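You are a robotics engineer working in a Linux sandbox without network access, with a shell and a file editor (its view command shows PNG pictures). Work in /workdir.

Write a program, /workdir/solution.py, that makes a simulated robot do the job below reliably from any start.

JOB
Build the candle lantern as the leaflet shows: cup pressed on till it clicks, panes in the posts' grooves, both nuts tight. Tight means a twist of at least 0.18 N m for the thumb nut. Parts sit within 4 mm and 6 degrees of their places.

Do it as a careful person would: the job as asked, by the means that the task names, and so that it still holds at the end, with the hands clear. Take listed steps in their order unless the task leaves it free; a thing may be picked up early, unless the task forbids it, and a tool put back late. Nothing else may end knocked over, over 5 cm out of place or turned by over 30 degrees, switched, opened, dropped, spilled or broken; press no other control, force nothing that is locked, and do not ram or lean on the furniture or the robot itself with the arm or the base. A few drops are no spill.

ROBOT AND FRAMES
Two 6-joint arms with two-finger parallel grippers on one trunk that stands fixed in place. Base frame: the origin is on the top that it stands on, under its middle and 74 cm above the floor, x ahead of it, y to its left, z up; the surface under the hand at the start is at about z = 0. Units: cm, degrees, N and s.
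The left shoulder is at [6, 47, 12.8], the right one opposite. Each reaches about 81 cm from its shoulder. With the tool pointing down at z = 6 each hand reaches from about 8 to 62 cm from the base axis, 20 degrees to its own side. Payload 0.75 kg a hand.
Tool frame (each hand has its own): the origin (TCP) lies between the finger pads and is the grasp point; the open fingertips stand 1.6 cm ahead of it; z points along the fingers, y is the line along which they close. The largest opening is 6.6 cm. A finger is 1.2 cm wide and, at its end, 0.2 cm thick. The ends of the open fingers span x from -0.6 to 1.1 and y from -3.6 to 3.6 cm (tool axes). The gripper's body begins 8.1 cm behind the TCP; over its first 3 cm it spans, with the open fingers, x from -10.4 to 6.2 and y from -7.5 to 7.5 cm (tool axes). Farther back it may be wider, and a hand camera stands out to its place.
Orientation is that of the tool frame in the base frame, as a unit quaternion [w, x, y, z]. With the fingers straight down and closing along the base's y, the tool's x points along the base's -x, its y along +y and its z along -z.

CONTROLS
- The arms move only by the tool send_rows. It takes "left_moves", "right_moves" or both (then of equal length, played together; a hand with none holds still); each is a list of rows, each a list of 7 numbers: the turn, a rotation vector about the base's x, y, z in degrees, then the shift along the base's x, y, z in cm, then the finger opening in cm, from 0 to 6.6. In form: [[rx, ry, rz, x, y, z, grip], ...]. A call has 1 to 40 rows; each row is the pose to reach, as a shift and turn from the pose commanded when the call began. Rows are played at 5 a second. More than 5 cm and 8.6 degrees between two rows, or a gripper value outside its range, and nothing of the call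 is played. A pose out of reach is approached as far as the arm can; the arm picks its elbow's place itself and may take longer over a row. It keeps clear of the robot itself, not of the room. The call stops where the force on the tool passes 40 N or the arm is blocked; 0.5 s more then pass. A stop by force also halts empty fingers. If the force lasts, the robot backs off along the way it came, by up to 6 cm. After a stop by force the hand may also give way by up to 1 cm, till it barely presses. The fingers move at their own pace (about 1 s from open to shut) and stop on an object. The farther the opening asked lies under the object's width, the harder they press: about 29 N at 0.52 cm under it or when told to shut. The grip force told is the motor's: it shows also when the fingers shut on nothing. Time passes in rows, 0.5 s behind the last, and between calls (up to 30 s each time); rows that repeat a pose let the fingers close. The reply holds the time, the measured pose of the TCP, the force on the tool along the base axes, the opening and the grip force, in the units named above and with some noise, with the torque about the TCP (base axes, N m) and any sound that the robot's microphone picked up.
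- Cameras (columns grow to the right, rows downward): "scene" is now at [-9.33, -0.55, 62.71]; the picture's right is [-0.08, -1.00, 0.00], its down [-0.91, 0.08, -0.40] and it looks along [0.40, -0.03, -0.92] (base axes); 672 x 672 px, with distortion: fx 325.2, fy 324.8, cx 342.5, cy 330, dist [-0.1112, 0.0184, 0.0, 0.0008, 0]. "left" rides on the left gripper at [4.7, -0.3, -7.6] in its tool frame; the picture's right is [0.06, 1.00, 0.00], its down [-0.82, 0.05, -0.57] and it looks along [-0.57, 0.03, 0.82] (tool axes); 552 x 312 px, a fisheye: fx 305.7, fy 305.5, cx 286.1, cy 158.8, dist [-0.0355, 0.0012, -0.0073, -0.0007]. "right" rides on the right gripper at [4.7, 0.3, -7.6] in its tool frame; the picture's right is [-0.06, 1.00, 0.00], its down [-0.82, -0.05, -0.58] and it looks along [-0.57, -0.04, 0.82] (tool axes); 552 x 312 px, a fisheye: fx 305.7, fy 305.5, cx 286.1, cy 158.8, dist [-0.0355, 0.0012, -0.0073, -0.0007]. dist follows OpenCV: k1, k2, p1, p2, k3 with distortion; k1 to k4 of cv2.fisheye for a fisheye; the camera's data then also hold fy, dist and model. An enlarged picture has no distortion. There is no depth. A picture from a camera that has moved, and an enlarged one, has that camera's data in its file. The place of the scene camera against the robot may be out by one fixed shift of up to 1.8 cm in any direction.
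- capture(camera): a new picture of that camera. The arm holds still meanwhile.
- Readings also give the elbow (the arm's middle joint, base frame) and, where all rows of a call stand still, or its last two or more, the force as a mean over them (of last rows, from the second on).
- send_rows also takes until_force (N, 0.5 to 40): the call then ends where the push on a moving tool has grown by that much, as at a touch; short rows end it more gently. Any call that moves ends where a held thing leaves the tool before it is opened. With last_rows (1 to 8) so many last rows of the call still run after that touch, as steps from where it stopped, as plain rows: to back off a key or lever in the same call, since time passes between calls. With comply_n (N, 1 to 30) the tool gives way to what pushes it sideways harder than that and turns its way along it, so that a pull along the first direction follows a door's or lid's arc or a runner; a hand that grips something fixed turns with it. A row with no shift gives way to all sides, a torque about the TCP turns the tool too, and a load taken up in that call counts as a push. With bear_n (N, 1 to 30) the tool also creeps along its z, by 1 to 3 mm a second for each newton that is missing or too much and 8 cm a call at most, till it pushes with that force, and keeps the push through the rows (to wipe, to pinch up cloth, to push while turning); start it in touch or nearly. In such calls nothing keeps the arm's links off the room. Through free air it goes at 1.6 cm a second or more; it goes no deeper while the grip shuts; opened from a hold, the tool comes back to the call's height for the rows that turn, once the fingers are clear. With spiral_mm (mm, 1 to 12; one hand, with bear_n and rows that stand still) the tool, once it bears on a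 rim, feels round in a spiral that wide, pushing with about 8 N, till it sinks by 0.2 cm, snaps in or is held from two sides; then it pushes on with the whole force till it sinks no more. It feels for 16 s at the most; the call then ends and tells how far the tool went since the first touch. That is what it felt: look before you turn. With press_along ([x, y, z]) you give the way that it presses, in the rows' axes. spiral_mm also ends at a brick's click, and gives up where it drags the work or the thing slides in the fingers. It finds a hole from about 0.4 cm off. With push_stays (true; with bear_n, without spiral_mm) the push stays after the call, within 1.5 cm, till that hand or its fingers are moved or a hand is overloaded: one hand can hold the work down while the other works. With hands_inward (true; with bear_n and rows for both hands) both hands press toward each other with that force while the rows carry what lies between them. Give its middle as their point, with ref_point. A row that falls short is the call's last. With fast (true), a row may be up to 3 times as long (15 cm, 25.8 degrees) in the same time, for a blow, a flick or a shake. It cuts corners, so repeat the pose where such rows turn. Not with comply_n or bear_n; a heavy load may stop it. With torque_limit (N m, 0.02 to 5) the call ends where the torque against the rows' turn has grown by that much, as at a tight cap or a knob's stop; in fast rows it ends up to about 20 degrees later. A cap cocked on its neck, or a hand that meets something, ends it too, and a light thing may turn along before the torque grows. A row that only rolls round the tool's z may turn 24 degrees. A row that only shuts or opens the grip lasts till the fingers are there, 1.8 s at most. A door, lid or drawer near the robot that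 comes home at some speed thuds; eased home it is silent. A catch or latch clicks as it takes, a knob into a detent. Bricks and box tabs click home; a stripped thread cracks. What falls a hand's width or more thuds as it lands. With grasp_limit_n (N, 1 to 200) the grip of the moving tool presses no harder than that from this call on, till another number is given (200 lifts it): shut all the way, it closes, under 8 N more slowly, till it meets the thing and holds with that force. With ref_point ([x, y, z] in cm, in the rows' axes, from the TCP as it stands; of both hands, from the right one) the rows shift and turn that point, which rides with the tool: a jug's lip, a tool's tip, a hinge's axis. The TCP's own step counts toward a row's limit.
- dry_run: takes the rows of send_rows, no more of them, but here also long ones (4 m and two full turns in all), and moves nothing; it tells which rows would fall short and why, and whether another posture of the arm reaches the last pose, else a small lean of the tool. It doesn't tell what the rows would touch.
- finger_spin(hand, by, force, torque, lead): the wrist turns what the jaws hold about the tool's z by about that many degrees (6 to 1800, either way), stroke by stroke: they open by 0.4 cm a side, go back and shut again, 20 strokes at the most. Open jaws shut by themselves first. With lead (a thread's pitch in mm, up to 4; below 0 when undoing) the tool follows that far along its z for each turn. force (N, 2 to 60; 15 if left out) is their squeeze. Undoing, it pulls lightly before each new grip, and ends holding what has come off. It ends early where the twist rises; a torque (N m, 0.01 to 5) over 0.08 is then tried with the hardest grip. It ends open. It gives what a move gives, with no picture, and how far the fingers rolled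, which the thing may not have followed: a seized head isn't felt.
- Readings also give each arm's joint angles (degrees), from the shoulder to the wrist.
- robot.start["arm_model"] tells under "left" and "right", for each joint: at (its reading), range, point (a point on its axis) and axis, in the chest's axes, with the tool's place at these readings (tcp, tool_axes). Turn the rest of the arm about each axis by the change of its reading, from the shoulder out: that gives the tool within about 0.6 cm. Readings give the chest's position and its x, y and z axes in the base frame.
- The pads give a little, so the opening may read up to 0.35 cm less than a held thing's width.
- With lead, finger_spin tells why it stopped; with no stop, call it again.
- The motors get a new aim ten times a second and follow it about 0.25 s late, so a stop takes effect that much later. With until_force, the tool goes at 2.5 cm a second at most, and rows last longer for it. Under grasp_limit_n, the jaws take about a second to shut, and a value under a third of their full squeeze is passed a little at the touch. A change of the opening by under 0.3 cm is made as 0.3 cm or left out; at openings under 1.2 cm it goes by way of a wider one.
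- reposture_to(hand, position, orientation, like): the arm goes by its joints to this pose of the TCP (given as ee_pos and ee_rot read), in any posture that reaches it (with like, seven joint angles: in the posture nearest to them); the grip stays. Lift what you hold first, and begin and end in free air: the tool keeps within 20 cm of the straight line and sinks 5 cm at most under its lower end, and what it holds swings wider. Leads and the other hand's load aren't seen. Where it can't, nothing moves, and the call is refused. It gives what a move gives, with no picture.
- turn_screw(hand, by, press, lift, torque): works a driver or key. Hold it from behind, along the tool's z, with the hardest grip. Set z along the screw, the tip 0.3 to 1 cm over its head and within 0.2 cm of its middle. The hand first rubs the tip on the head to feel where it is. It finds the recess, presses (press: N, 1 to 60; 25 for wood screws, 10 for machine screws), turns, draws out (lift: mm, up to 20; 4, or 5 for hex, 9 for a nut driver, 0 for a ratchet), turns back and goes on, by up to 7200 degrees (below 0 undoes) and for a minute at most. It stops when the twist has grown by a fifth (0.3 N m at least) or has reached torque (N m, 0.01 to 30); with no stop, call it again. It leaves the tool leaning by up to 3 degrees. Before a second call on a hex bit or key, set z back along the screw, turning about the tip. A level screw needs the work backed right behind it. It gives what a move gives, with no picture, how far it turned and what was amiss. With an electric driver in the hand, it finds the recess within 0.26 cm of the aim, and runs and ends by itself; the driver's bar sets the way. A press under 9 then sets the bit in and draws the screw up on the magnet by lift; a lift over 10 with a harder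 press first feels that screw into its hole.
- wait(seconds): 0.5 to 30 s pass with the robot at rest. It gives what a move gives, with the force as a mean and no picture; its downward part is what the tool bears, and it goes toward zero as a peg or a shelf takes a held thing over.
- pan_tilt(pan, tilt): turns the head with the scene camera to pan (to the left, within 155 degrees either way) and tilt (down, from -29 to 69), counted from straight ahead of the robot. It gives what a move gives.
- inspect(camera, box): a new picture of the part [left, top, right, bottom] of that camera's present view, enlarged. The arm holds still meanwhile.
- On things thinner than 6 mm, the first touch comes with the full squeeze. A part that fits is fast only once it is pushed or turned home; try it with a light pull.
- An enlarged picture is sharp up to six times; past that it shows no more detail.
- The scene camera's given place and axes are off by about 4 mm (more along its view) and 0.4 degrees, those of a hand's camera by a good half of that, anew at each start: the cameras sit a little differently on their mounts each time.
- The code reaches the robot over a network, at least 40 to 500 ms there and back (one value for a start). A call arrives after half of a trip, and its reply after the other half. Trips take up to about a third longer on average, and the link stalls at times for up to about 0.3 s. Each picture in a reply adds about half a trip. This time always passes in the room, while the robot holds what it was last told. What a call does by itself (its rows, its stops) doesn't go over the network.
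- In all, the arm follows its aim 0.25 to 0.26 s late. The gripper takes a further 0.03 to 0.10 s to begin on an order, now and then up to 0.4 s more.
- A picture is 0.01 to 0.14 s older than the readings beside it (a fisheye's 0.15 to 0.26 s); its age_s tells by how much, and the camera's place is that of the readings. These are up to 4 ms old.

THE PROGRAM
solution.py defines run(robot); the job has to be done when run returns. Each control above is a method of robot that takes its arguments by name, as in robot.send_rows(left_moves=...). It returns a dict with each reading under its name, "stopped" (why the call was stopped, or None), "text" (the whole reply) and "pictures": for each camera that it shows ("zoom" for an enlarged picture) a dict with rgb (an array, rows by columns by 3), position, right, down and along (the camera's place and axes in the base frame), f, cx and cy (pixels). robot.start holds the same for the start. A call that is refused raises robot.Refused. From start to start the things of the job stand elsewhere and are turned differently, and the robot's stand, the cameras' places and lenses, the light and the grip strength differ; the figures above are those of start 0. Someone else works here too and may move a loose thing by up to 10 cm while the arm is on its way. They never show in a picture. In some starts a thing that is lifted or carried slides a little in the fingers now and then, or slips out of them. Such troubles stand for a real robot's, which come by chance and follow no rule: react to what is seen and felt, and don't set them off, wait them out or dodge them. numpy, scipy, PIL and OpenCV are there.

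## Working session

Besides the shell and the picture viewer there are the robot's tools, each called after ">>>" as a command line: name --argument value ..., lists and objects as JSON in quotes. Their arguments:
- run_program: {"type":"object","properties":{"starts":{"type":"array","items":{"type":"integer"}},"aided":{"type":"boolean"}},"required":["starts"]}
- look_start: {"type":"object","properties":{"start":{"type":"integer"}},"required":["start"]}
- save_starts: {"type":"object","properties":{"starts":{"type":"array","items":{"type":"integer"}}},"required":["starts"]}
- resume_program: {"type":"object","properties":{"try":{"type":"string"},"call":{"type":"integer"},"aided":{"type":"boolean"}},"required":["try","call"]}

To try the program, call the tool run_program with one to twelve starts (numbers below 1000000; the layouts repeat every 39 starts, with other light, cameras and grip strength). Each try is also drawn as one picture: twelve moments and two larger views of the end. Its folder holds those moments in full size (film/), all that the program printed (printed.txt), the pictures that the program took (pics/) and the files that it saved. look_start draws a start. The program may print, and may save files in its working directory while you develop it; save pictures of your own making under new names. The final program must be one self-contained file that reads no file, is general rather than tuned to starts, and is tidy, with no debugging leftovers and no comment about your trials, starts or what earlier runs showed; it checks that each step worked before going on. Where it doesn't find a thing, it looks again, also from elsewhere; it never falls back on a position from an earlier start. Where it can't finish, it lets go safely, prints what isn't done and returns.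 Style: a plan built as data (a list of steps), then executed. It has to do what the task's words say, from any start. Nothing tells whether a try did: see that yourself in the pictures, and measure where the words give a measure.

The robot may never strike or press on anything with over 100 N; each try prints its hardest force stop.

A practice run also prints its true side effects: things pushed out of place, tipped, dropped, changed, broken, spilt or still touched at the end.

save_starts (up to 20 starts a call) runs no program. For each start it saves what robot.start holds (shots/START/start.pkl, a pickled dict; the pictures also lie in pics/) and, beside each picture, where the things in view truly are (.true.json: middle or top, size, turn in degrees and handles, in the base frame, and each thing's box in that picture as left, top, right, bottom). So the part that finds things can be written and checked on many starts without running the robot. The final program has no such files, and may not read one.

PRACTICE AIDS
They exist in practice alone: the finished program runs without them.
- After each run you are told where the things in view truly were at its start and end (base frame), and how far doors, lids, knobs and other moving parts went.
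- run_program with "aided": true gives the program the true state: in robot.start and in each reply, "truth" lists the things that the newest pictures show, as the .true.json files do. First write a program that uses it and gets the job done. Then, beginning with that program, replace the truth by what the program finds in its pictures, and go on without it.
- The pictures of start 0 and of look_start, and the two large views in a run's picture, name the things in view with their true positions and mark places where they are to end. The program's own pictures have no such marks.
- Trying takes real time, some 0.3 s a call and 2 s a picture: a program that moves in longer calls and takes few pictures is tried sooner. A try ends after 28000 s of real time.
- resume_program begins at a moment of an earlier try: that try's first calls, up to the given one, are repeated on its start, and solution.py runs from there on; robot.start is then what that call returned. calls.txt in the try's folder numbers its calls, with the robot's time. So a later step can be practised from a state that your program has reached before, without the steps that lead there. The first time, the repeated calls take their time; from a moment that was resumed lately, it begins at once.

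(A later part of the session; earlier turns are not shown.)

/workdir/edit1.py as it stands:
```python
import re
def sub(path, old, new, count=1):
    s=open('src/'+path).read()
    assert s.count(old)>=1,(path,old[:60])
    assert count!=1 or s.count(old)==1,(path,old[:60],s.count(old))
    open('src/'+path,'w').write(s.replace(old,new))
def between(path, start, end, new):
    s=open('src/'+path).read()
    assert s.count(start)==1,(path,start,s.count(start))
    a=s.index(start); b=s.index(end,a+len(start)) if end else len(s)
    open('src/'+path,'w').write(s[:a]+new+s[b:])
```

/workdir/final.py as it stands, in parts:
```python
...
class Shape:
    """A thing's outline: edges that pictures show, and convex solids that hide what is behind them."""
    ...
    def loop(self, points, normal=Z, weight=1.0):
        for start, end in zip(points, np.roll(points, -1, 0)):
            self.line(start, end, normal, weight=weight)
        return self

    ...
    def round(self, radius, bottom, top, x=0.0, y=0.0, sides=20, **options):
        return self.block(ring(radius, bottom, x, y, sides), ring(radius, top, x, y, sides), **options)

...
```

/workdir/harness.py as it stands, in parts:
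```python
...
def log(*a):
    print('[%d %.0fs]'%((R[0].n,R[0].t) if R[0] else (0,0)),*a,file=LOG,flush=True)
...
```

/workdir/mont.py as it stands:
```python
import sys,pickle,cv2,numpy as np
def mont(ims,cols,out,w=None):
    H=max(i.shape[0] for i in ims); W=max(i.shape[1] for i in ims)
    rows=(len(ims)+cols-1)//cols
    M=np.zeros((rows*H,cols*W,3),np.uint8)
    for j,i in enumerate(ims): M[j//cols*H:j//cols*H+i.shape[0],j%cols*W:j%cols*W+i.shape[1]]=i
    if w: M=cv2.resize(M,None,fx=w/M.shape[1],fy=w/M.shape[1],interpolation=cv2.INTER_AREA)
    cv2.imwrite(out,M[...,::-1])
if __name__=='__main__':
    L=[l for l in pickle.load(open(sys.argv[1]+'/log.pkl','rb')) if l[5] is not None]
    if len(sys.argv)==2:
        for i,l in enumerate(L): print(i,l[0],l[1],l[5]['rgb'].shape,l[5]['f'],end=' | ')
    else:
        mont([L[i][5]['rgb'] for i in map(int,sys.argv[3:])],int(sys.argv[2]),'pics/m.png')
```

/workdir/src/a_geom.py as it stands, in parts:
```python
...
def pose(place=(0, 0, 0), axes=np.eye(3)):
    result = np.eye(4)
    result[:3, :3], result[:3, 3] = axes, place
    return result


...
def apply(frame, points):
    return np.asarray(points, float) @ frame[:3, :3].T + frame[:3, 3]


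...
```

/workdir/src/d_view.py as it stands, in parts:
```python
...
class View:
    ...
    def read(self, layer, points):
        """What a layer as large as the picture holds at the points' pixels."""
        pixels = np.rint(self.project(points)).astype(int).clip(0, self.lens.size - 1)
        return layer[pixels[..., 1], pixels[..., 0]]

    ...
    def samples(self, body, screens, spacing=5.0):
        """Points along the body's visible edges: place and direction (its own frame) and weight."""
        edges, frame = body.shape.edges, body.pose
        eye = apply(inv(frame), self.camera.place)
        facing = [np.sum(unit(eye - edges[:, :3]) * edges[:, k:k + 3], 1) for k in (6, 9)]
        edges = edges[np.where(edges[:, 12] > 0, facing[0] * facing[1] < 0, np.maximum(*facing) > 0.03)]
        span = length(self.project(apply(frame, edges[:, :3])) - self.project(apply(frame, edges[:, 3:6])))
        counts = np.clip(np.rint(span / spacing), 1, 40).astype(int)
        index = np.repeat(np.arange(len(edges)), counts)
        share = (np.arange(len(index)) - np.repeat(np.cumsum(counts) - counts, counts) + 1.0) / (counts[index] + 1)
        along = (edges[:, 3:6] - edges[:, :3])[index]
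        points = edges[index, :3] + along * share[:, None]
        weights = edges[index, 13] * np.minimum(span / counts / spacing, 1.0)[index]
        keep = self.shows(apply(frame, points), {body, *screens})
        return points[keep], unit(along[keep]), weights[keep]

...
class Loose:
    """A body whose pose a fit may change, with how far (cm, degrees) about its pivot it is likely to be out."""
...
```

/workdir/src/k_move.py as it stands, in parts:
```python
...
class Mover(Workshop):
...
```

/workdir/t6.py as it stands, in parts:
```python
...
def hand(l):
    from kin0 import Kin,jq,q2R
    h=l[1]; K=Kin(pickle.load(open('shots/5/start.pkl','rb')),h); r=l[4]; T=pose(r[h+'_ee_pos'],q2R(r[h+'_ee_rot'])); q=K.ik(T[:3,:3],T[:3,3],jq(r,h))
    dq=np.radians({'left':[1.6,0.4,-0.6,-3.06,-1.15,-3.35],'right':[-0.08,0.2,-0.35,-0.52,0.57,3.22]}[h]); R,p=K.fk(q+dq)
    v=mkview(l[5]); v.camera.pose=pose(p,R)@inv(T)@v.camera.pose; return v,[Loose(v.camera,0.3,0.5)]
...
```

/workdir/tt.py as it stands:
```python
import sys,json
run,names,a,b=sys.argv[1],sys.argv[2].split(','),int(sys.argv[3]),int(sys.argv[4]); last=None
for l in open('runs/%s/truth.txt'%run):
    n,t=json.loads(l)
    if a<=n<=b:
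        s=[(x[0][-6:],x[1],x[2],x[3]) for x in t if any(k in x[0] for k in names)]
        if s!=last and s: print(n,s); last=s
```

View /workdir/o.jpg

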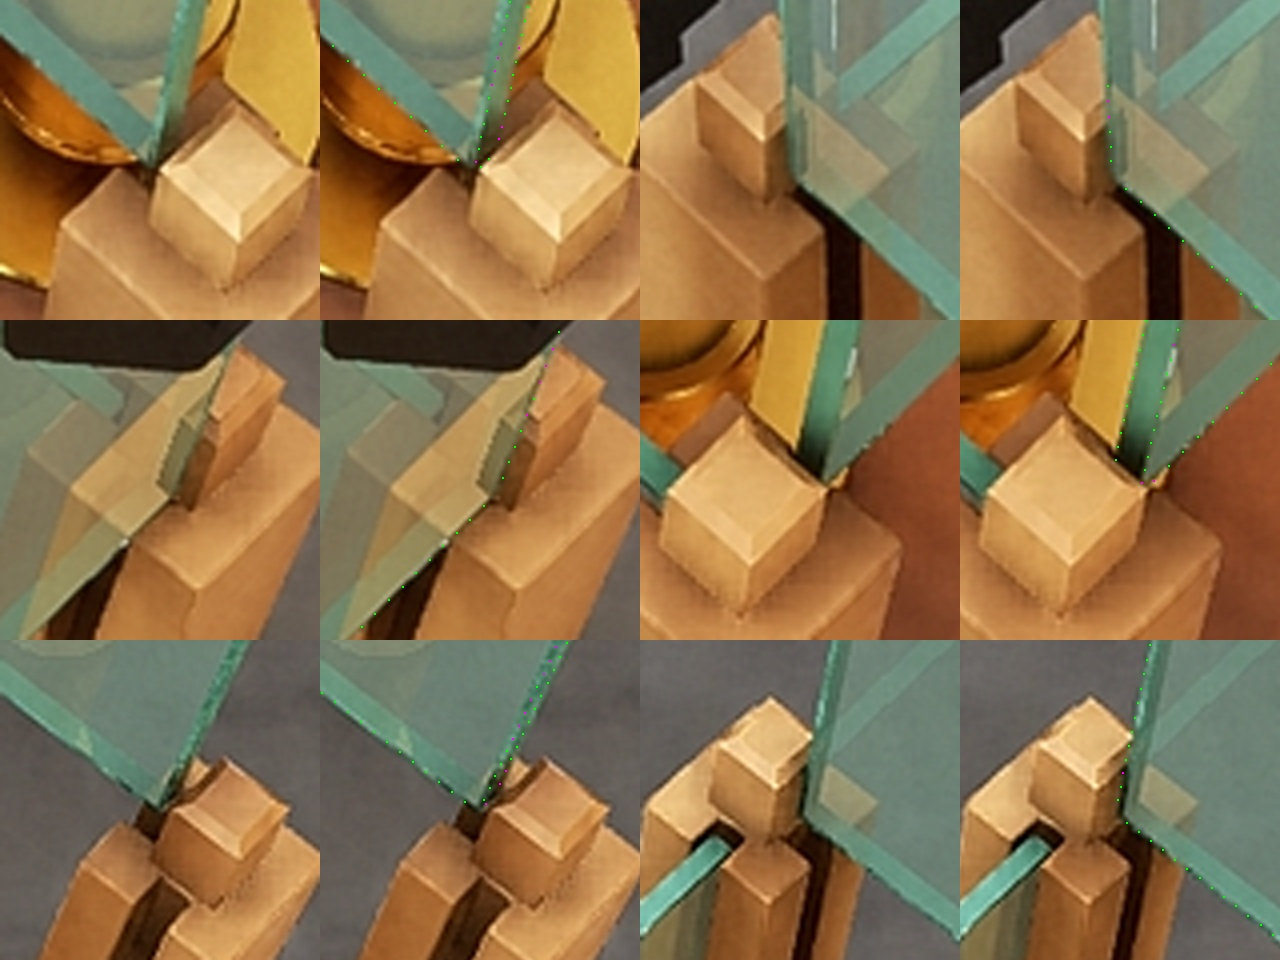

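```bash
cd /workdir && cat > e2.py <<'EOF'
from edit1 import *
sub('d_view.py','''        edges = edges[np.where(edges[:, 12] > 0, facing[0] * facing[1] < 0, np.maximum(*facing) > 0.03)]
''','''        edges = edges[np.where(edges[:, 12] > 0, facing[0] * facing[1] < 0, np.maximum(*facing) > 0.03) | body.shape.clear]
''')
EOF
cp -r src src_bak7; python3 e2.py; cat > v1.py <<'EOF'
def in_hand(self, arm, slack=1.0):
    part = arm.held
    pivot = apply(inv(part.local), part.kind.point)
    k=min(slack,1) if part.kind is GLASS else slack
    return Loose(part, np.array([0.15*slack, 0.03*k, 0.15*slack]), np.array([0.2*k, 1.5*slack, 0.2*k]), pivot, arm.hand.pose[:3, :3])
Mover.in_hand=in_hand
EOF
(python3 t45.py 'slide pane' > o1.txt &  python3 t45.py 'slide pane' v1.py > o2.txt; wait); cat o1.txt; tail -3 o2.txt; grep "145 462\|151 453" o2.txt
```

```text
140 450 r pane 1 err [-0.07 -0.05  0.02] inhand [ 0.   -0.03 -0.05 -0.18  0.01  0.16] q 0.67
140 506 r pane 3 err [-0.09 -0.05  0.05] inhand [ 0.03 -0.03 -0.04 -0.2  -0.02  0.3 ] q 0.64
140 564 r pane 2 err [0.05 0.05 0.19] inhand [ 0.09 -0.02 -0.08 -0.15  0.16  0.11] q 0.70
141 405 r pane 3 err [-0.04 -0.03  0.07] inhand [ 0.05 -0.03 -0.09 -0.26  0.2   0.15] q 0.73
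141 460 r pane 1 err [-0.14  0.02  0.19] inhand [ 0.06 -0.02  1.08 -0.26 -0.21  0.01] q 0.71
141 515 r pane 4 err [-0.01  0.05  0.08] inhand [ 0.02 -0.02  0.13 -0.27  0.12 -0.02] q 0.71
142 364 r pane 1 err [-0.08  0.05  0.38] inhand [ 0.02  0.01 -0.17 -0.04 -0.19  0.13] q 0.52
142 416 r pane 3 err [ 0.   -0.13  0.07] inhand [ 0.1  -0.05  0.02  0.27  0.1   0.5 ] q 0.54
142 473 r pane 2 err [0.28 0.07 1.16] inhand [-0.24  0.08 -1.11 -0.59 -0.65 -0.27] q 0.50
143 454 r pane 3 err [-0.02  0.01  0.02] inhand [-0.04 -0.02 -0.01 -0.18  0.21  0.1 ] q 0.60
143 514 r pane 1 err [0.03 0.04 0.05] inhand [-0.05 -0.02  1.45 -0.21  0.45  0.25] q 0.59
143 575 r pane 4 err [0.14 0.07 0.37] inhand [-0.07  0.01 -0.02 -0.4   0.15  0.13] q 0.60
145 408 r pane 1 err [-0.04 -0.06  0.06] inhand [-0.06 -0.02  0.06  0.07  0.57  0.19] q 0.58
145 462 r pane 3 err [ 0.03 -0.02  0.1 ] inhand [-0.01 -0.02 -0.07  0.02  0.27  0.24] q 0.53
146 450 r pane 3 err [ 0.05 -0.05  0.14] inhand [ 0.07 -0.02  0.03 -0.22  0.17  0.08] q 0.67
146 505 r pane 1 err [ 0.05 -0.    0.1 ] inhand [-0.05 -0.03 -0.11 -0.14  0.16  0.2 ] q 0.62
146 560 r pane 4 err [-0.04  0.05  0.17] inhand [-0.06 -0.02 -0.15 -0.19  0.11  0.01] q 0.60
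147 453 r pane 1 err [-0.09  0.01  0.05] inhand [-0.05 -0.02 -0.2  -0.03  0.18  0.21] q 0.70
147 506 r pane 3 err [-0.02 -0.07  0.  ] inhand [ 0.01 -0.04 -0.15  0.23 -0.02  0.22] q 0.74
147 558 r pane 2 err [-0.04 -0.02  0.02] inhand [-0.   -0.02 -0.08 -0.01  0.23  0.25] q 0.74
150 495 r pane 1 err [-0.1   0.2   0.09] inhand [ 0.13  0.25 -0.03  1.48 -0.48 -0.31] q 0.57
150 550 r pane 3 err [-0.14 -0.01  0.13] inhand [ 0.2  -0.02  1.61  0.   -0.21  0.74] q 0.56
150 602 r pane 2 err [-0.02  0.1   0.06] inhand [ 0.17 -0.02 -0.08 -0.06 -0.44  0.13] q 0.56
151 392 r pane 1 err [-0.05 -0.05  0.14] inhand [ 0.01 -0.01 -0.22 -0.22 -0.6   0.05] q 0.54
151 453 r pane 3 err [-0.09  0.26  0.53] inhand [ 0.08  0.28 -0.48  0.29 -0.13  0.44] q 0.62
mean [-0.02  0.02  0.17  0.02  0.01  0.05 -0.05  0.    0.16  0.62]
std  [0.09 0.08 0.24 0.09 0.08 0.55 0.37 0.3  0.21 0.07]
max  [0.3  0.24 0.99 0.26 0.28 1.56 1.53 0.66 0.58 0.12]
mean [-0.03  0.    0.13  0.02 -0.02  0.09 -0.12  0.05  0.12  0.61]
std  [0.06 0.05 0.1  0.08 0.01 0.48 0.14 0.33 0.19 0.08]
max  [0.16 0.09 0.28 0.19 0.03 1.44 0.35 0.7  0.52 0.13]
145 462 r pane 3 err [ 0.04 -0.03  0.1 ] inhand [ 0.01 -0.03 -0.07 -0.06  0.11  0.57] q 0.51
151 453 r pane 3 err [-0.    0.03  0.23] inhand [ 0.    0.   -0.18 -0.16 -0.39 -0.39] q 0.52
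```

```bash
cd /workdir && cp src_bak7/d_view.py src/d_view.py; cat > v2.py <<'EOF'
exec(open('v1.py').read())
sh=Shape().box(4.15,0.16,0,PANE); sh.clear=True
for s in (-1,1): sh.loop(np.array([(a*3.95,s*0.16,z) for a,z in ((-1,.2),(1,.2),(1,PANE-.2),(-1,PANE-.2))]),-s*Y,0.6)
GLASS.shape.edges=sh.edges
EOF
(python3 t45.py 'slide pane' v1.py > o1.txt &  python3 t45.py 'slide pane' v2.py > o2.txt; wait); for f in o1 o2; do tail -3 $f.txt; grep "145 462\|151 453\|142 364" $f.txt; done
cat > t47.py <<'EOF'
import glob,re,sys,numpy as np
for f in sorted(glob.glob('runs/0%s*/log.txt'%sys.argv[1])):
    raw={int(l.split()[0]):l for l in open(f[:-7]+'raw.txt')}
    L=open(f).read().split('\n'); name=None
    for i,l in enumerate(L):
        if ' WAY ' in l: name=l.split('WAY ')[1]
        if ' entry ' in l and sys.argv[2] in name and (len(sys.argv)<4 or l.split()[3].startswith(sys.argv[3])):
            n=int(l[1:].split()[0]); m=int(L[i-1][1:].split()[0]); out=[]
            for k in range(m-4,n+1):
                if k in raw:
                    v=[eval(x) for x in re.findall(r'\[.*?\]',raw[k])]; out.append((k>m,v[0][2],v[1][2]))
            z=[o[1] for o in out]
            print(f[14:17],name[:6],'%5.2f'%float(l.split()[4]),' '.join(('|' if o[0] and not p[0] else '')+'%.2f/%.0f'%(p[1]-o[1],o[2]) for p,o in zip(out,out[1:])))
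EOF
python3 t47.py 63 pane 13
```

```text
mean [-0.02  0.01  0.1   0.01 -0.01  0.12 -0.11  0.1   0.02  0.75]
std  [0.06 0.05 0.07 0.06 0.01 0.47 0.12 0.32 0.16 0.06]
max  [0.11 0.11 0.22 0.19 0.03 1.43 0.27 0.66 0.45 0.17]
142 364 r pane 1 err [-0.07  0.04  0.32] inhand [ 0.01  0.   -0.1  -0.06 -0.19  0.08] q 0.73
145 462 r pane 3 err [ 0.06 -0.01  0.1 ] inhand [-0.01  0.01 -0.09  0.15 -0.11 -0.43] q 0.58
151 453 r pane 3 err [-0.    0.02  0.2 ] inhand [ 0.   -0.01 -0.15 -0.23 -0.29 -0.21] q 0.67
mean [-0.02  0.02  0.1   0.02 -0.01  0.11 -0.16  0.08 -0.    0.64]
std  [0.06 0.04 0.07 0.07 0.01 0.48 0.11 0.31 0.2  0.04]
max  [0.11 0.1  0.23 0.18 0.02 1.44 0.23 0.65 0.43 0.11]
142 364 r pane 1 err [-0.07  0.04  0.33] inhand [ 0.01  0.   -0.12 -0.12 -0.2   0.09] q 0.62
145 462 r pane 3 err [ 0.07 -0.    0.1 ] inhand [-0.02  0.01 -0.09  0.07 -0.   -0.4 ] q 0.53
151 453 r pane 3 err [-0.01  0.03  0.19] inhand [ 0.    0.   -0.15 -0.22 -0.23 -0.43] q 0.57
140 pane 4 -0.08 0.40/9 0.16/7 |0.53/-3 0.22/6 0.08/6 0.19/2
140 pane 1  0.01 0.38/6 0.13/1 |0.20/6 0.26/5 0.28/4 0.17/6
140 pane 3  0.07 0.47/5 0.03/5 |0.26/6 0.43/4 0.27/4
140 pane 2  0.02 0.23/5 0.39/4 |0.25/4 0.31/4 0.28/4 0.16/2
141 pane 2 -0.13 0.19/6 0.31/8 |0.64/6 0.24/6
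141 pane 3  0.08 0.24/6 0.19/6 |0.31/5 0.17/5 0.41/2
141 pane 1 -0.04 0.19/6 0.29/6 |0.25/3 0.43/4 0.34/5
141 pane 4  0.03 0.64/-2 0.44/3 |0.38/-2 -0.14/4 0.19/4 0.36/4
142 pane 4 -0.19 0.28/6 0.44/6 |0.29/4 0.27/6 0.32/6 0.34/5
142 pane 1 -0.02 0.32/6 0.52/5 |0.12/4 0.35/5 0.21/6 0.36/5
142 pane 3 -0.01 0.39/5 0.26/4 |0.11/3 0.30/4 0.21/4 0.25/2
142 pane 2 -0.03 0.25/3 0.55/4 |0.38/3 0.13/4 0.04/4 0.27/3
143 pane 2  0.05 0.34/9 0.33/8 |0.30/8 0.21/8 0.37/7
143 pane 3 -0.13 0.26/1 0.28/4 |0.29/8 0.19/6 0.30/7 0.32/5
143 pane 1  0.04 0.29/5 0.34/6 |0.23/6 0.28/7 0.47/6
143 pane 4  0.07 0.33/5 0.50/5 |0.37/4 0.33/4
145 pane 4 -0.16 0.45/7 0.41/6 |0.33/7 0.30/6 0.14/5 0.32/6
145 pane 1  0.08 0.19/4 0.55/6 |0.13/5 0.29/5 0.34/5
145 pane 3  1.02 0.54/5 0.22/8 |-0.03/8 -0.05/8 0.07/2
145 pane 3  1.09 -0.03/-5 0.06/10 |-0.03/11 -0.02/7 -0.02/9
145 pane 3  1.01 -0.02/9 0.04/-6 |0.02/17 -0.03/9 0.03/15
145 pane 3  1.08 -0.04/-7 0.01/6 |0.02/6 -0.03/10 -0.03/11
145 pane 3  1.02 -0.10/-7 0.15/5 |0.00/15 0.00/15 0.00/20
145 pane 3  1.04 -0.10/-7 0.09/6 |0.00/8 -0.03/8 0.04/4
145 pane 3  1.06 0.02/8 0.01/9 |0.01/14 -0.03/2 0.02/14
145 pane 3  1.06 0.00/6 0.02/-2 |-0.02/8 0.01/10 0.00/1
145 pane 3  0.97 0.39/5 0.23/4 |0.00/16 -0.03/7 0.04/7
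145 pane 3 -0.10 -0.28/-6 0.25/4 |0.03/13 0.01/10 0.20/5 0.02/8 0.01/10 0.25/10 0.36/16 0.25/6
146 pane 2  0.59 0.44/9 0.45/7 |0.20/1 0.15/6 0.01/10 0.03/16
146 pane 2  0.09 0.03/16 -0.43/-10 |0.31/6 0.25/7 0.35/8
146 pane 3  0.05 0.47/6 0.17/7 |0.26/8 0.63/7
146 pane 1 -0.08 0.17/5 0.50/6 |0.50/5 0.24/5 0.31/4
146 pane 4 -0.12 0.33/4 0.41/5 |0.40/4 0.49/5
147 pane 4 -0.20 0.42/7 0.04/-5 |0.28/4 0.29/6 0.27/5 0.37/4
147 pane 1  0.00 0.38/6 0.54/7 |0.36/6 0.39/5 0.09/4 0.10/6
147 pane 3 -0.18 0.34/3 0.32/4 |0.57/3 0.22/3 0.33/4
147 pane 2 -0.02 0.23/4 0.35/4 |0.46/3 0.14/4 0.24/4
150 pane 4  0.06 0.01/5 0.27/7 |0.40/6 0.33/6
150 pane 1  0.02 0.19/6 0.43/6 |0.31/6 0.70/-4
150 pane 3  0.03 0.29/6 0.56/6 |0.23/5 0.56/-1 -0.12/4 0.24/5
150 pane 2 -0.19 0.41/5 0.48/5 |0.34/5 0.21/6 0.27/5 0.41/1
151 pane 4  0.07 0.33/7 0.47/7 |0.33/7 0.36/6 0.29/6
151 pane 1  0.67 0.40/6 0.38/5 |0.07/5 0.03/8 -0.03/8
151 pane 1  0.06 -0.03/8 -0.15/-9 |0.03/4 0.27/4 0.27/5 0.19/6
151 pane 3 -0.00 0.32/4 0.16/5 |0.30/4 0.02/11 0.14/14 0.21/14 0.26/11
```

```bash
cd /workdir && cat > t47.py <<'EOF'
import glob,re,sys,numpy as np,collections
res=collections.defaultdict(list)
for f in sorted(g for r in sys.argv[1].split(',') for g in glob.glob('runs/0%s*/log.txt'%r)):
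    try: raw={int(l.split()[0]):l for l in open(f[:-7]+'raw.txt')}
    except: continue
    L=open(f).read().split('\n'); name=None
    def steps(a,b):
        out=[(k,*[eval(x)[2] for x in re.findall(r'\[.*?\]',raw[k])[:2]]) for k in range(a,b+1) if k in raw and '[' in raw[k]]
        return [(p[1]-o[1],o[2]) for p,o in zip(out,out[1:])]
    for i,l in enumerate(L):
        if ' WAY ' in l: name=l.split('WAY ')[1].split()[0]; first=None
        if name and ' look ' in l and i and 'INHAND' in L[i-1]: first=int(l[1:].split()[0]); base=None
        if (' entry ' in l or ' seated ' in l) and name and first:
            n=int(l[1:].split()[0]); m=int(L[i-1][1:].split()[0]); seated=' seated ' in l
            if base is None:
                s=steps(first-2,m); fr=[F for d,F in s if d>0.12]; base=np.median(fr) if fr else None
            if base is None: continue
            s=steps(m-2*(not seated),n)
            left=float(l.split()[3 if seated else 4])
            if not seated and left<0.15 and s: res[name+' '+l.split()[3][:4]].append((round(max(F for d,F in s)-base,1),f[6:8]+':'+f[13:-8],' '.join('%.2f/%.0f'%(d,F-base) for d,F in s)))
            if seated and s:
                z=np.cumsum([d for d,F in s]); s2=[x for x,zz in zip(s,z) if zz<z[-1]-0.5-0.6*(left<-0.2)]
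                if s2: res[name+' down'].append((round(max(F for d,F in s2)-base,1),f[6:8]+':'+f[13:-8],' '.join('%.1f/%.0f'%(d,F-base) for d,F in s2)))
for k,v in res.items():
    v.sort(reverse=True); print(k,len(v),[x[0] for x in v[:12]])
    for x in v[:3]:
        if x[0]>4.5: print('     ',*x)
EOF
python3 t47.py 58,63,39
```

```text
cup 0.7 33 [np.float64(11.9), np.float64(9.9), np.float64(9.3), np.float64(8.6), np.float64(6.7), np.float64(6.4), np.float64(6.0), np.float64(5.2), np.float64(5.0), np.float64(4.4), np.float64(3.9), np.float64(3.6)]
      11.9 58:t113 0.23/12 0.45/-0 0.19/2
      9.9 39:t136 0.33/7 0.01/10 0.40/2
      9.3 63:t147 0.14/9 0.37/6 0.23/2
candle 2.0 34 [np.float64(8.6), np.float64(7.1), np.float64(5.3), np.float64(4.9), np.float64(4.2), np.float64(3.7), np.float64(3.4), np.float64(3.0), np.float64(3.0), np.float64(2.4), np.float64(2.4), np.float64(2.0)]
      8.6 58:t107 0.33/1 0.38/3 0.00/8 0.01/9 0.42/2
      7.1 63:t141 0.30/0 0.21/1 0.03/7 0.30/0
      5.3 39:t125 0.37/3 0.00/5 0.46/-1
candle down 25 [np.float64(5.4), np.float64(4.0), np.float64(3.5), np.float64(3.1), np.float64(2.2), np.float64(2.2), np.float64(2.1), np.float64(1.9), np.float64(1.8), np.float64(1.4), np.float64(1.2), np.float64(1.0)]
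      5.4 63:t147 0.5/5 0.2/3
post 1.5 135 [np.float64(6.4), np.float64(5.5), np.float64(5.4), np.float64(5.1), np.float64(5.1), np.float64(5.1), np.float64(5.0), np.float64(4.8), np.float64(4.7), np.float64(4.6), np.float64(4.5), np.float64(4.1)]
      6.4 39:t126 0.20/-4 0.02/-1 0.40/6 0.31/-2
      5.5 58:t113 0.33/1 0.21/0 0.13/6 0.02/2 0.35/-6
      5.4 58:t112 0.21/5 0.01/2 0.40/0
post down 46 [np.float64(5.0), np.float64(4.2), np.float64(3.0), np.float64(2.8), np.float64(2.6), np.float64(2.5), np.float64(2.3), np.float64(2.2), np.float64(2.1), np.float64(1.9), np.float64(1.7), np.float64(1.6)]
      5.0 63:t150 0.6/5
pane 14.5 130 [np.float64(7.8), np.float64(6.5), np.float64(6.2), np.float64(5.4), np.float64(5.2), np.float64(5.0), np.float64(4.8), np.float64(4.8), np.float64(4.2), np.float64(4.1), np.float64(3.6), np.float64(3.6)]
      7.8 58:t103 0.24/3 0.19/8 -0.02/4 0.08/8 0.21/4 -0.02/5 0.32/-0
      6.5 58:t103 0.28/6 0.36/6 0.27/6 0.38/5
      6.2 39:t126 0.29/2 0.33/6
pane 13.0 128 [np.float64(11.7), np.float64(7.7), np.float64(7.0), np.float64(6.6), np.float64(5.8), np.float64(4.8), np.float64(4.4), np.float64(4.4), np.float64(3.6), np.float64(3.6), np.float64(3.0), np.float64(2.9)]
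      11.7 63:t145 0.03/9 0.01/6 0.20/1 0.02/4 0.01/5 0.25/6 0.36/12 0.25/2
      7.7 63:t151 0.30/-2 0.02/5 0.14/8 0.21/7 0.26/5
      7.0 39:t138 0.17/7 0.00/5 0.02/-1 0.61/2
pane down 128 [np.float64(9.6), np.float64(8.1), np.float64(6.1), np.float64(6.1), np.float64(4.8), np.float64(4.7), np.float64(3.7), np.float64(3.6), np.float64(3.1), np.float64(2.9), np.float64(2.7), np.float64(1.6)]
      9.6 63:t151 0.1/4 0.6/10 1.2/4 1.3/0 0.4/2 1.1/2 0.8/2 0.8/2 0.7/0 1.0/-1 1.0/-1 0.8/-2 0.9/-3 0.7/1 0.3/2
      8.1 63:t145 0.7/8 0.2/7 1.5/1 0.8/5 1.1/4 0.8/2 0.8/4 0.9/3 0.9/2 1.0/1 0.9/1 0.9/-1 0.7/2
      6.1 39:t136 0.8/6 0.7/4 1.0/3 0.7/6 0.8/6 0.8/3 0.8/5 0.9/5 1.0/-0 0.7/6 0.8/5 0.8/5 0.7/4 0.7/5
top 3.80 33 [np.float64(11.8), np.float64(9.1), np.float64(6.3), np.float64(6.1), np.float64(3.6), np.float64(3.2), np.float64(2.5), np.float64(1.1), np.float64(1.0), np.float64(1.0), np.float64(0.7), np.float64(0.6)]
      11.8 39:t134 0.20/3 0.17/1 0.06/7 0.12/8 0.14/0 0.30/12
      9.1 63:t141 0.07/9 0.01/8 0.02/9 -0.50/2 0.03/-3 0.49/8 0.57/6
      6.3 63:t146 0.25/-2 0.23/-0 0.10/-3 0.02/6 -0.11/-2 0.49/-1
top 1.5 27 [np.float64(5.7), np.float64(5.4), np.float64(5.1), np.float64(3.6), np.float64(3.4), np.float64(1.5), np.float64(0.6), np.float64(0.3), np.float64(-0.8), np.float64(-0.9), np.float64(-0.9), np.float64(-1.5)]
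      5.7 63:t141 0.22/6 0.27/4 0.04/5 0.03/5 0.02/4 0.33/-5 0.38/1
      5.4 63:t142 0.26/0 0.15/-1 0.27/-0 0.27/-2 0.02/-3 0.03/5 0.00/2 0.11/-6 0.33/-2
      5.1 63:t140 0.16/1 0.06/5 0.03/4 0.01/2 0.20/-1 0.03/2 0.45/1
top down 13 [np.float64(4.7), np.float64(1.2), np.float64(-1.9), np.float64(-2.3), np.float64(-2.6), np.float64(-2.6), np.float64(-2.8), np.float64(-2.9), np.float64(-3.3), np.float64(-3.3), np.float64(-3.4), np.float64(-3.6)]
      4.7 63:t141 0.0/-1 0.0/5 0.1/4
hood 0.8 27 [np.float64(4.2), np.float64(1.6), np.float64(1.4), np.float64(1.1), np.float64(1.1), np.float64(1.0), np.float64(0.9), np.float64(0.9), np.float64(0.8), np.float64(0.7), np.float64(0.7), np.float64(0.7)]
strap 2.19 27 [np.float64(7.6), np.float64(5.4), np.float64(5.4), np.float64(2.9), np.float64(2.4), np.float64(2.2), np.float64(2.2), np.float64(1.9), np.float64(1.8), np.float64(1.4), np.float64(1.0), np.float64(0.9)]
      7.6 58:t114 0.15/1 0.07/2 0.20/3 0.11/8 0.28/-2
      5.4 58:t112 0.18/4 0.22/4 0.14/4 0.12/4 0.10/5 0.23/5
      5.4 58:t105 0.00/2 0.15/2 0.01/3 0.10/4 0.30/5
strap down 27 [np.float64(13.8), np.float64(8.2), np.float64(6.4), np.float64(5.2), np.float64(5.0), np.float64(2.9), np.float64(2.3), np.float64(1.0), np.float64(0.8), np.float64(0.5), np.float64(-0.1), np.float64(-0.3)]
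      13.8 63:t141 0.1/6 0.5/14 0.3/12 0.0/6 0.0/9
      8.2 58:t114 0.1/8
      6.4 58:t105 0.1/6
nut 1.91 54 [np.float64(6.9), np.float64(6.7), np.float64(5.0), np.float64(3.0), np.float64(2.8), np.float64(2.4), np.float64(2.2), np.float64(2.1), np.float64(2.0), np.float64(1.6), np.float64(1.5), np.float64(1.5)]
      6.9 39:t125 0.13/-1 0.06/7 0.42/-1
      6.7 63:t141 0.23/4 0.21/3 0.00/7 0.51/-1 0.04/5 0.00/2 0.03/4
      5.0 58:t113 0.36/4 0.20/5 0.16/5 0.01/4 0.27/5
nut down 36 [np.float64(6.0), np.float64(4.8), np.float64(1.9), np.float64(1.2), np.float64(1.1), np.float64(0.9), np.float64(0.9), np.float64(0.8), np.float64(0.5), np.float64(0.2), np.float64(0.2), np.float64(0.2)]
      6.0 58:t113 0.1/6 0.1/6
      4.8 63:t141 0.2/5 0.2/5
```

```bash
cd /workdir && n=$(grep -n "===== put the strap on" runs/063_start141/log.txt | head -1 | cut -d: -f1); sed -n "$((n+4)),$((n+16))p" runs/063_start141/log.txt | cut -c1-250; python3 tt.py 063_start141 strap 680 760 | cut -c1-100; ls runs/063_start141/ov | tail -42 | head -20 | tr '\n' ' '
```

```text
[676 1212s] INHAND strap sunk -0.19 [ 0.05 -0.07 -0.11  0.12  1.33  0.66] 0.63
[679 1218s] look r OK strap 0.70/323 base 0.83/133 frame 0.88/360 hood 0.90/386 | hand [ 0.   -0.04  0.02  0.06  0.06  0.02] | strap [ 0.05  0.03 -0.02 -0.04  0.24 -0.08] | base [ 0.    0.   -0.    0.    0.   -0.01] 1.1s
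[683 1223s] look r OK strap 0.71/312 base 0.89/130 frame 0.89/315 hood 0.90/380 | hand [-0.01  0.01 -0.01 -0.01  0.01 -0.03] | strap [ 0.02  0.01 -0.02 -0.07  0.07 -0.01] | base [ 0.  0. -0.  0. -0.  0.] 1.2s
[688 1234s] entry 2.1999999999999993 -0.07489453713246874 [-0.32  0.08  1.68  0.02  0.02  0.03]
[697 1248s] seated -0.4199945836914395 [ 0.41 -0.06 -0.42  0.41 -0.3  -0.63]
[701 1252s] look r OK strap 0.62/348 base 0.81/166 frame 0.88/338 hood 0.88/361 | hand [-0.01  0.03 -0.01 -0.04 -0.04  0.02] | strap [-0.05 -0.    0.04 -0.11  0.08 -0.08] | base [ 0.01  0.   -0.   -0.    0.    0.03] 0.9s
[701 1252s] DONE strap [-0.01 -0.08 -0.04  2.77  2.6   0.29]
[701 1252s] ===== set nut 1 on its rod  cpu 102 rss 216 20:41
[701 1252s] WAY nut 2 right 2.6
[703 1259s] look r OK nut 0.84/58 | hand [-0.    0.   -0.01 -0.    0.01  0.  ] | nut [-0.02  0.01  0.    0.   -0.   -0.  ] 0.1s
[710 1270s] look r OK nut 0.82/78 | hand [ 0.   -0.    0.01 -0.    0.   -0.  ] | nut [-0.01  0.02 -0.    0.   -0.   -0.  ] 0.1s
[720 1287s] INHAND nut sunk -0.11 [-0.03 -0.04 -0.23  0.05  0.2  -0.  ] 0.72
[723 1290s] look r OK nut 0.84/88 base 0.73/158 frame 0.86/364 hood 0.94/272 | hand [ 0.04 -0.02  0.02 -0.02 -0.02  0.01] | nut [-0.   -0.   -0.   -0.11  0.09 -0.  ] | base [-0.01 -0.01  0.    0.    0.   -0.07] 1.1s
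682 [('handle', [19.1, -7.1, 23.1], -147.0, 2)]
700 [('handle', [19.3, -7.3, 20.7], -147.0, 4)]
703 [('handle', [26.7, -1.7, 14.2], -162.0, 82)]
748 [('handle', [26.6, -1.7, 14.2], -163.0, 82)]
749 [('handle', [26.6, -1.7, 14.2], -162.0, 82)]
754 [('handle', [26.7, -1.7, 14.2], -164.0, 82)]
760 [('handle', [26.6, -1.6, 14.2], -166.0, 82)]
0776.jpg 0790.jpg 0794.jpg 0801.jpg 0809.jpg 0816.jpg 0823.jpg 0831.jpg 0840.jpg 0846.jpg 0859.jpg 0863.jpg 0871.jpg 0880.jpg 0899.jpg 1006.jpg 1014.jpg 1026.jpg 1030.jpg 1041.jpg 
```

```bash
cd /workdir && awk '$1>=680 && $1<=702' runs/063_start141/raw.txt | cut -d' ' -f1,4,6-16 | cut -c1-120;  python3 -c "
from dev import *
ims=[cv2.imread('runs/063_start%s/ov/%04d.jpg'%x)[...,::-1] for x in ((141,683),(141,701))]
mont(ims,1,'o.jpg',1344)"
```

```text
680 6 [19.4, -6.61, 27.39] 1.51 33.2 [3.8, 15.3, 6.3] [-0.26, -0.03, -0.1]
681 4 [19.46, -6.41, 26.93] 1.51 32.5 [-0.7, 1.0, 1.4] [-0.17, 0.03, -0.02]
684 4 [19.49, -6.38, 26.66] 1.51 33.3 [4.0, 16.0, 5.6] [-0.2, -0.01, -0.06]
685 4 [19.49, -6.32, 26.43] 1.51 32.5 [3.2, 13.9, 5.0] [-0.32, 0.04, -0.03]
686 4 [19.45, -6.39, 26.37] 1.51 32.8 [4.1, 13.9, 6.1] [-0.15, -0.06, -0.02]
687 4 [19.38, -6.37, 26.31] 1.51 33.3 [0.1, 1.0, 6.1] [0.08, -0.1, 0.02]
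688 4 [19.13, -6.28, 26.05] 1.51 32.3 [-4.2, -10.4, -2.3] [0.23, -0.26, -0.01]
689 4 [19.09, -6.37, 25.99] 1.51 32.7 [-0.5, 9.2, 10.3] [-0.19, -0.12, -0.16]
690 4 [18.53, -6.09, 25.44] 1.48 33.1 [-3.6, 3.1, 17.6] [-0.37, 0.15, -0.07]
691 4 [18.65, -6.15, 25.14] 1.43 32.9 [-6.7, -3.0, 15.7] [-0.04, 0.19, -0.11]
692 4 [18.65, -6.16, 25.13] 1.43 33.4 [-10.1, -10.7, 9.8] [0.31, -0.03, -0.14]
693 4 [18.65, -6.15, 25.12] 1.43 32.9 [-8.2, -10.0, 13.1] [0.13, 0.27, -0.05]
694 4 [19.62, -6.2, 24.01] 1.43 32.9 [-1.8, -3.3, 5.6] [0.27, 0.28, -0.03]
695 4 [19.78, -6.44, 23.97] 1.4 32.7 [2.2, 12.1, 9.5] [-0.25, 0.18, -0.1]
696 4 [19.79, -6.46, 23.97] 1.4 33.4 [-2.2, 3.6, 5.4] [0.26, 0.03, -0.17]
697 4 [19.83, -6.5, 23.96] 1.4 33.1 [0.2, 10.9, 13.4] [-0.31, 0.19, -0.25]
698 4 [20.6, -6.89, 23.75] 3.82 0.1 [-1.7, -3.2, 0.4] [0.16, 0.05, 0.06]
699 7 [21.2, -7.25, 24.89] 3.82 0.1 [-3.3, -12.1, -7.3] [0.24, 0.01, 0.03]
702 21 [55.78, -12.71, 7.53] 4.5 0.1 [-2.7, -1.9, 2.2] [0.02, 0.12, -0.06]
```

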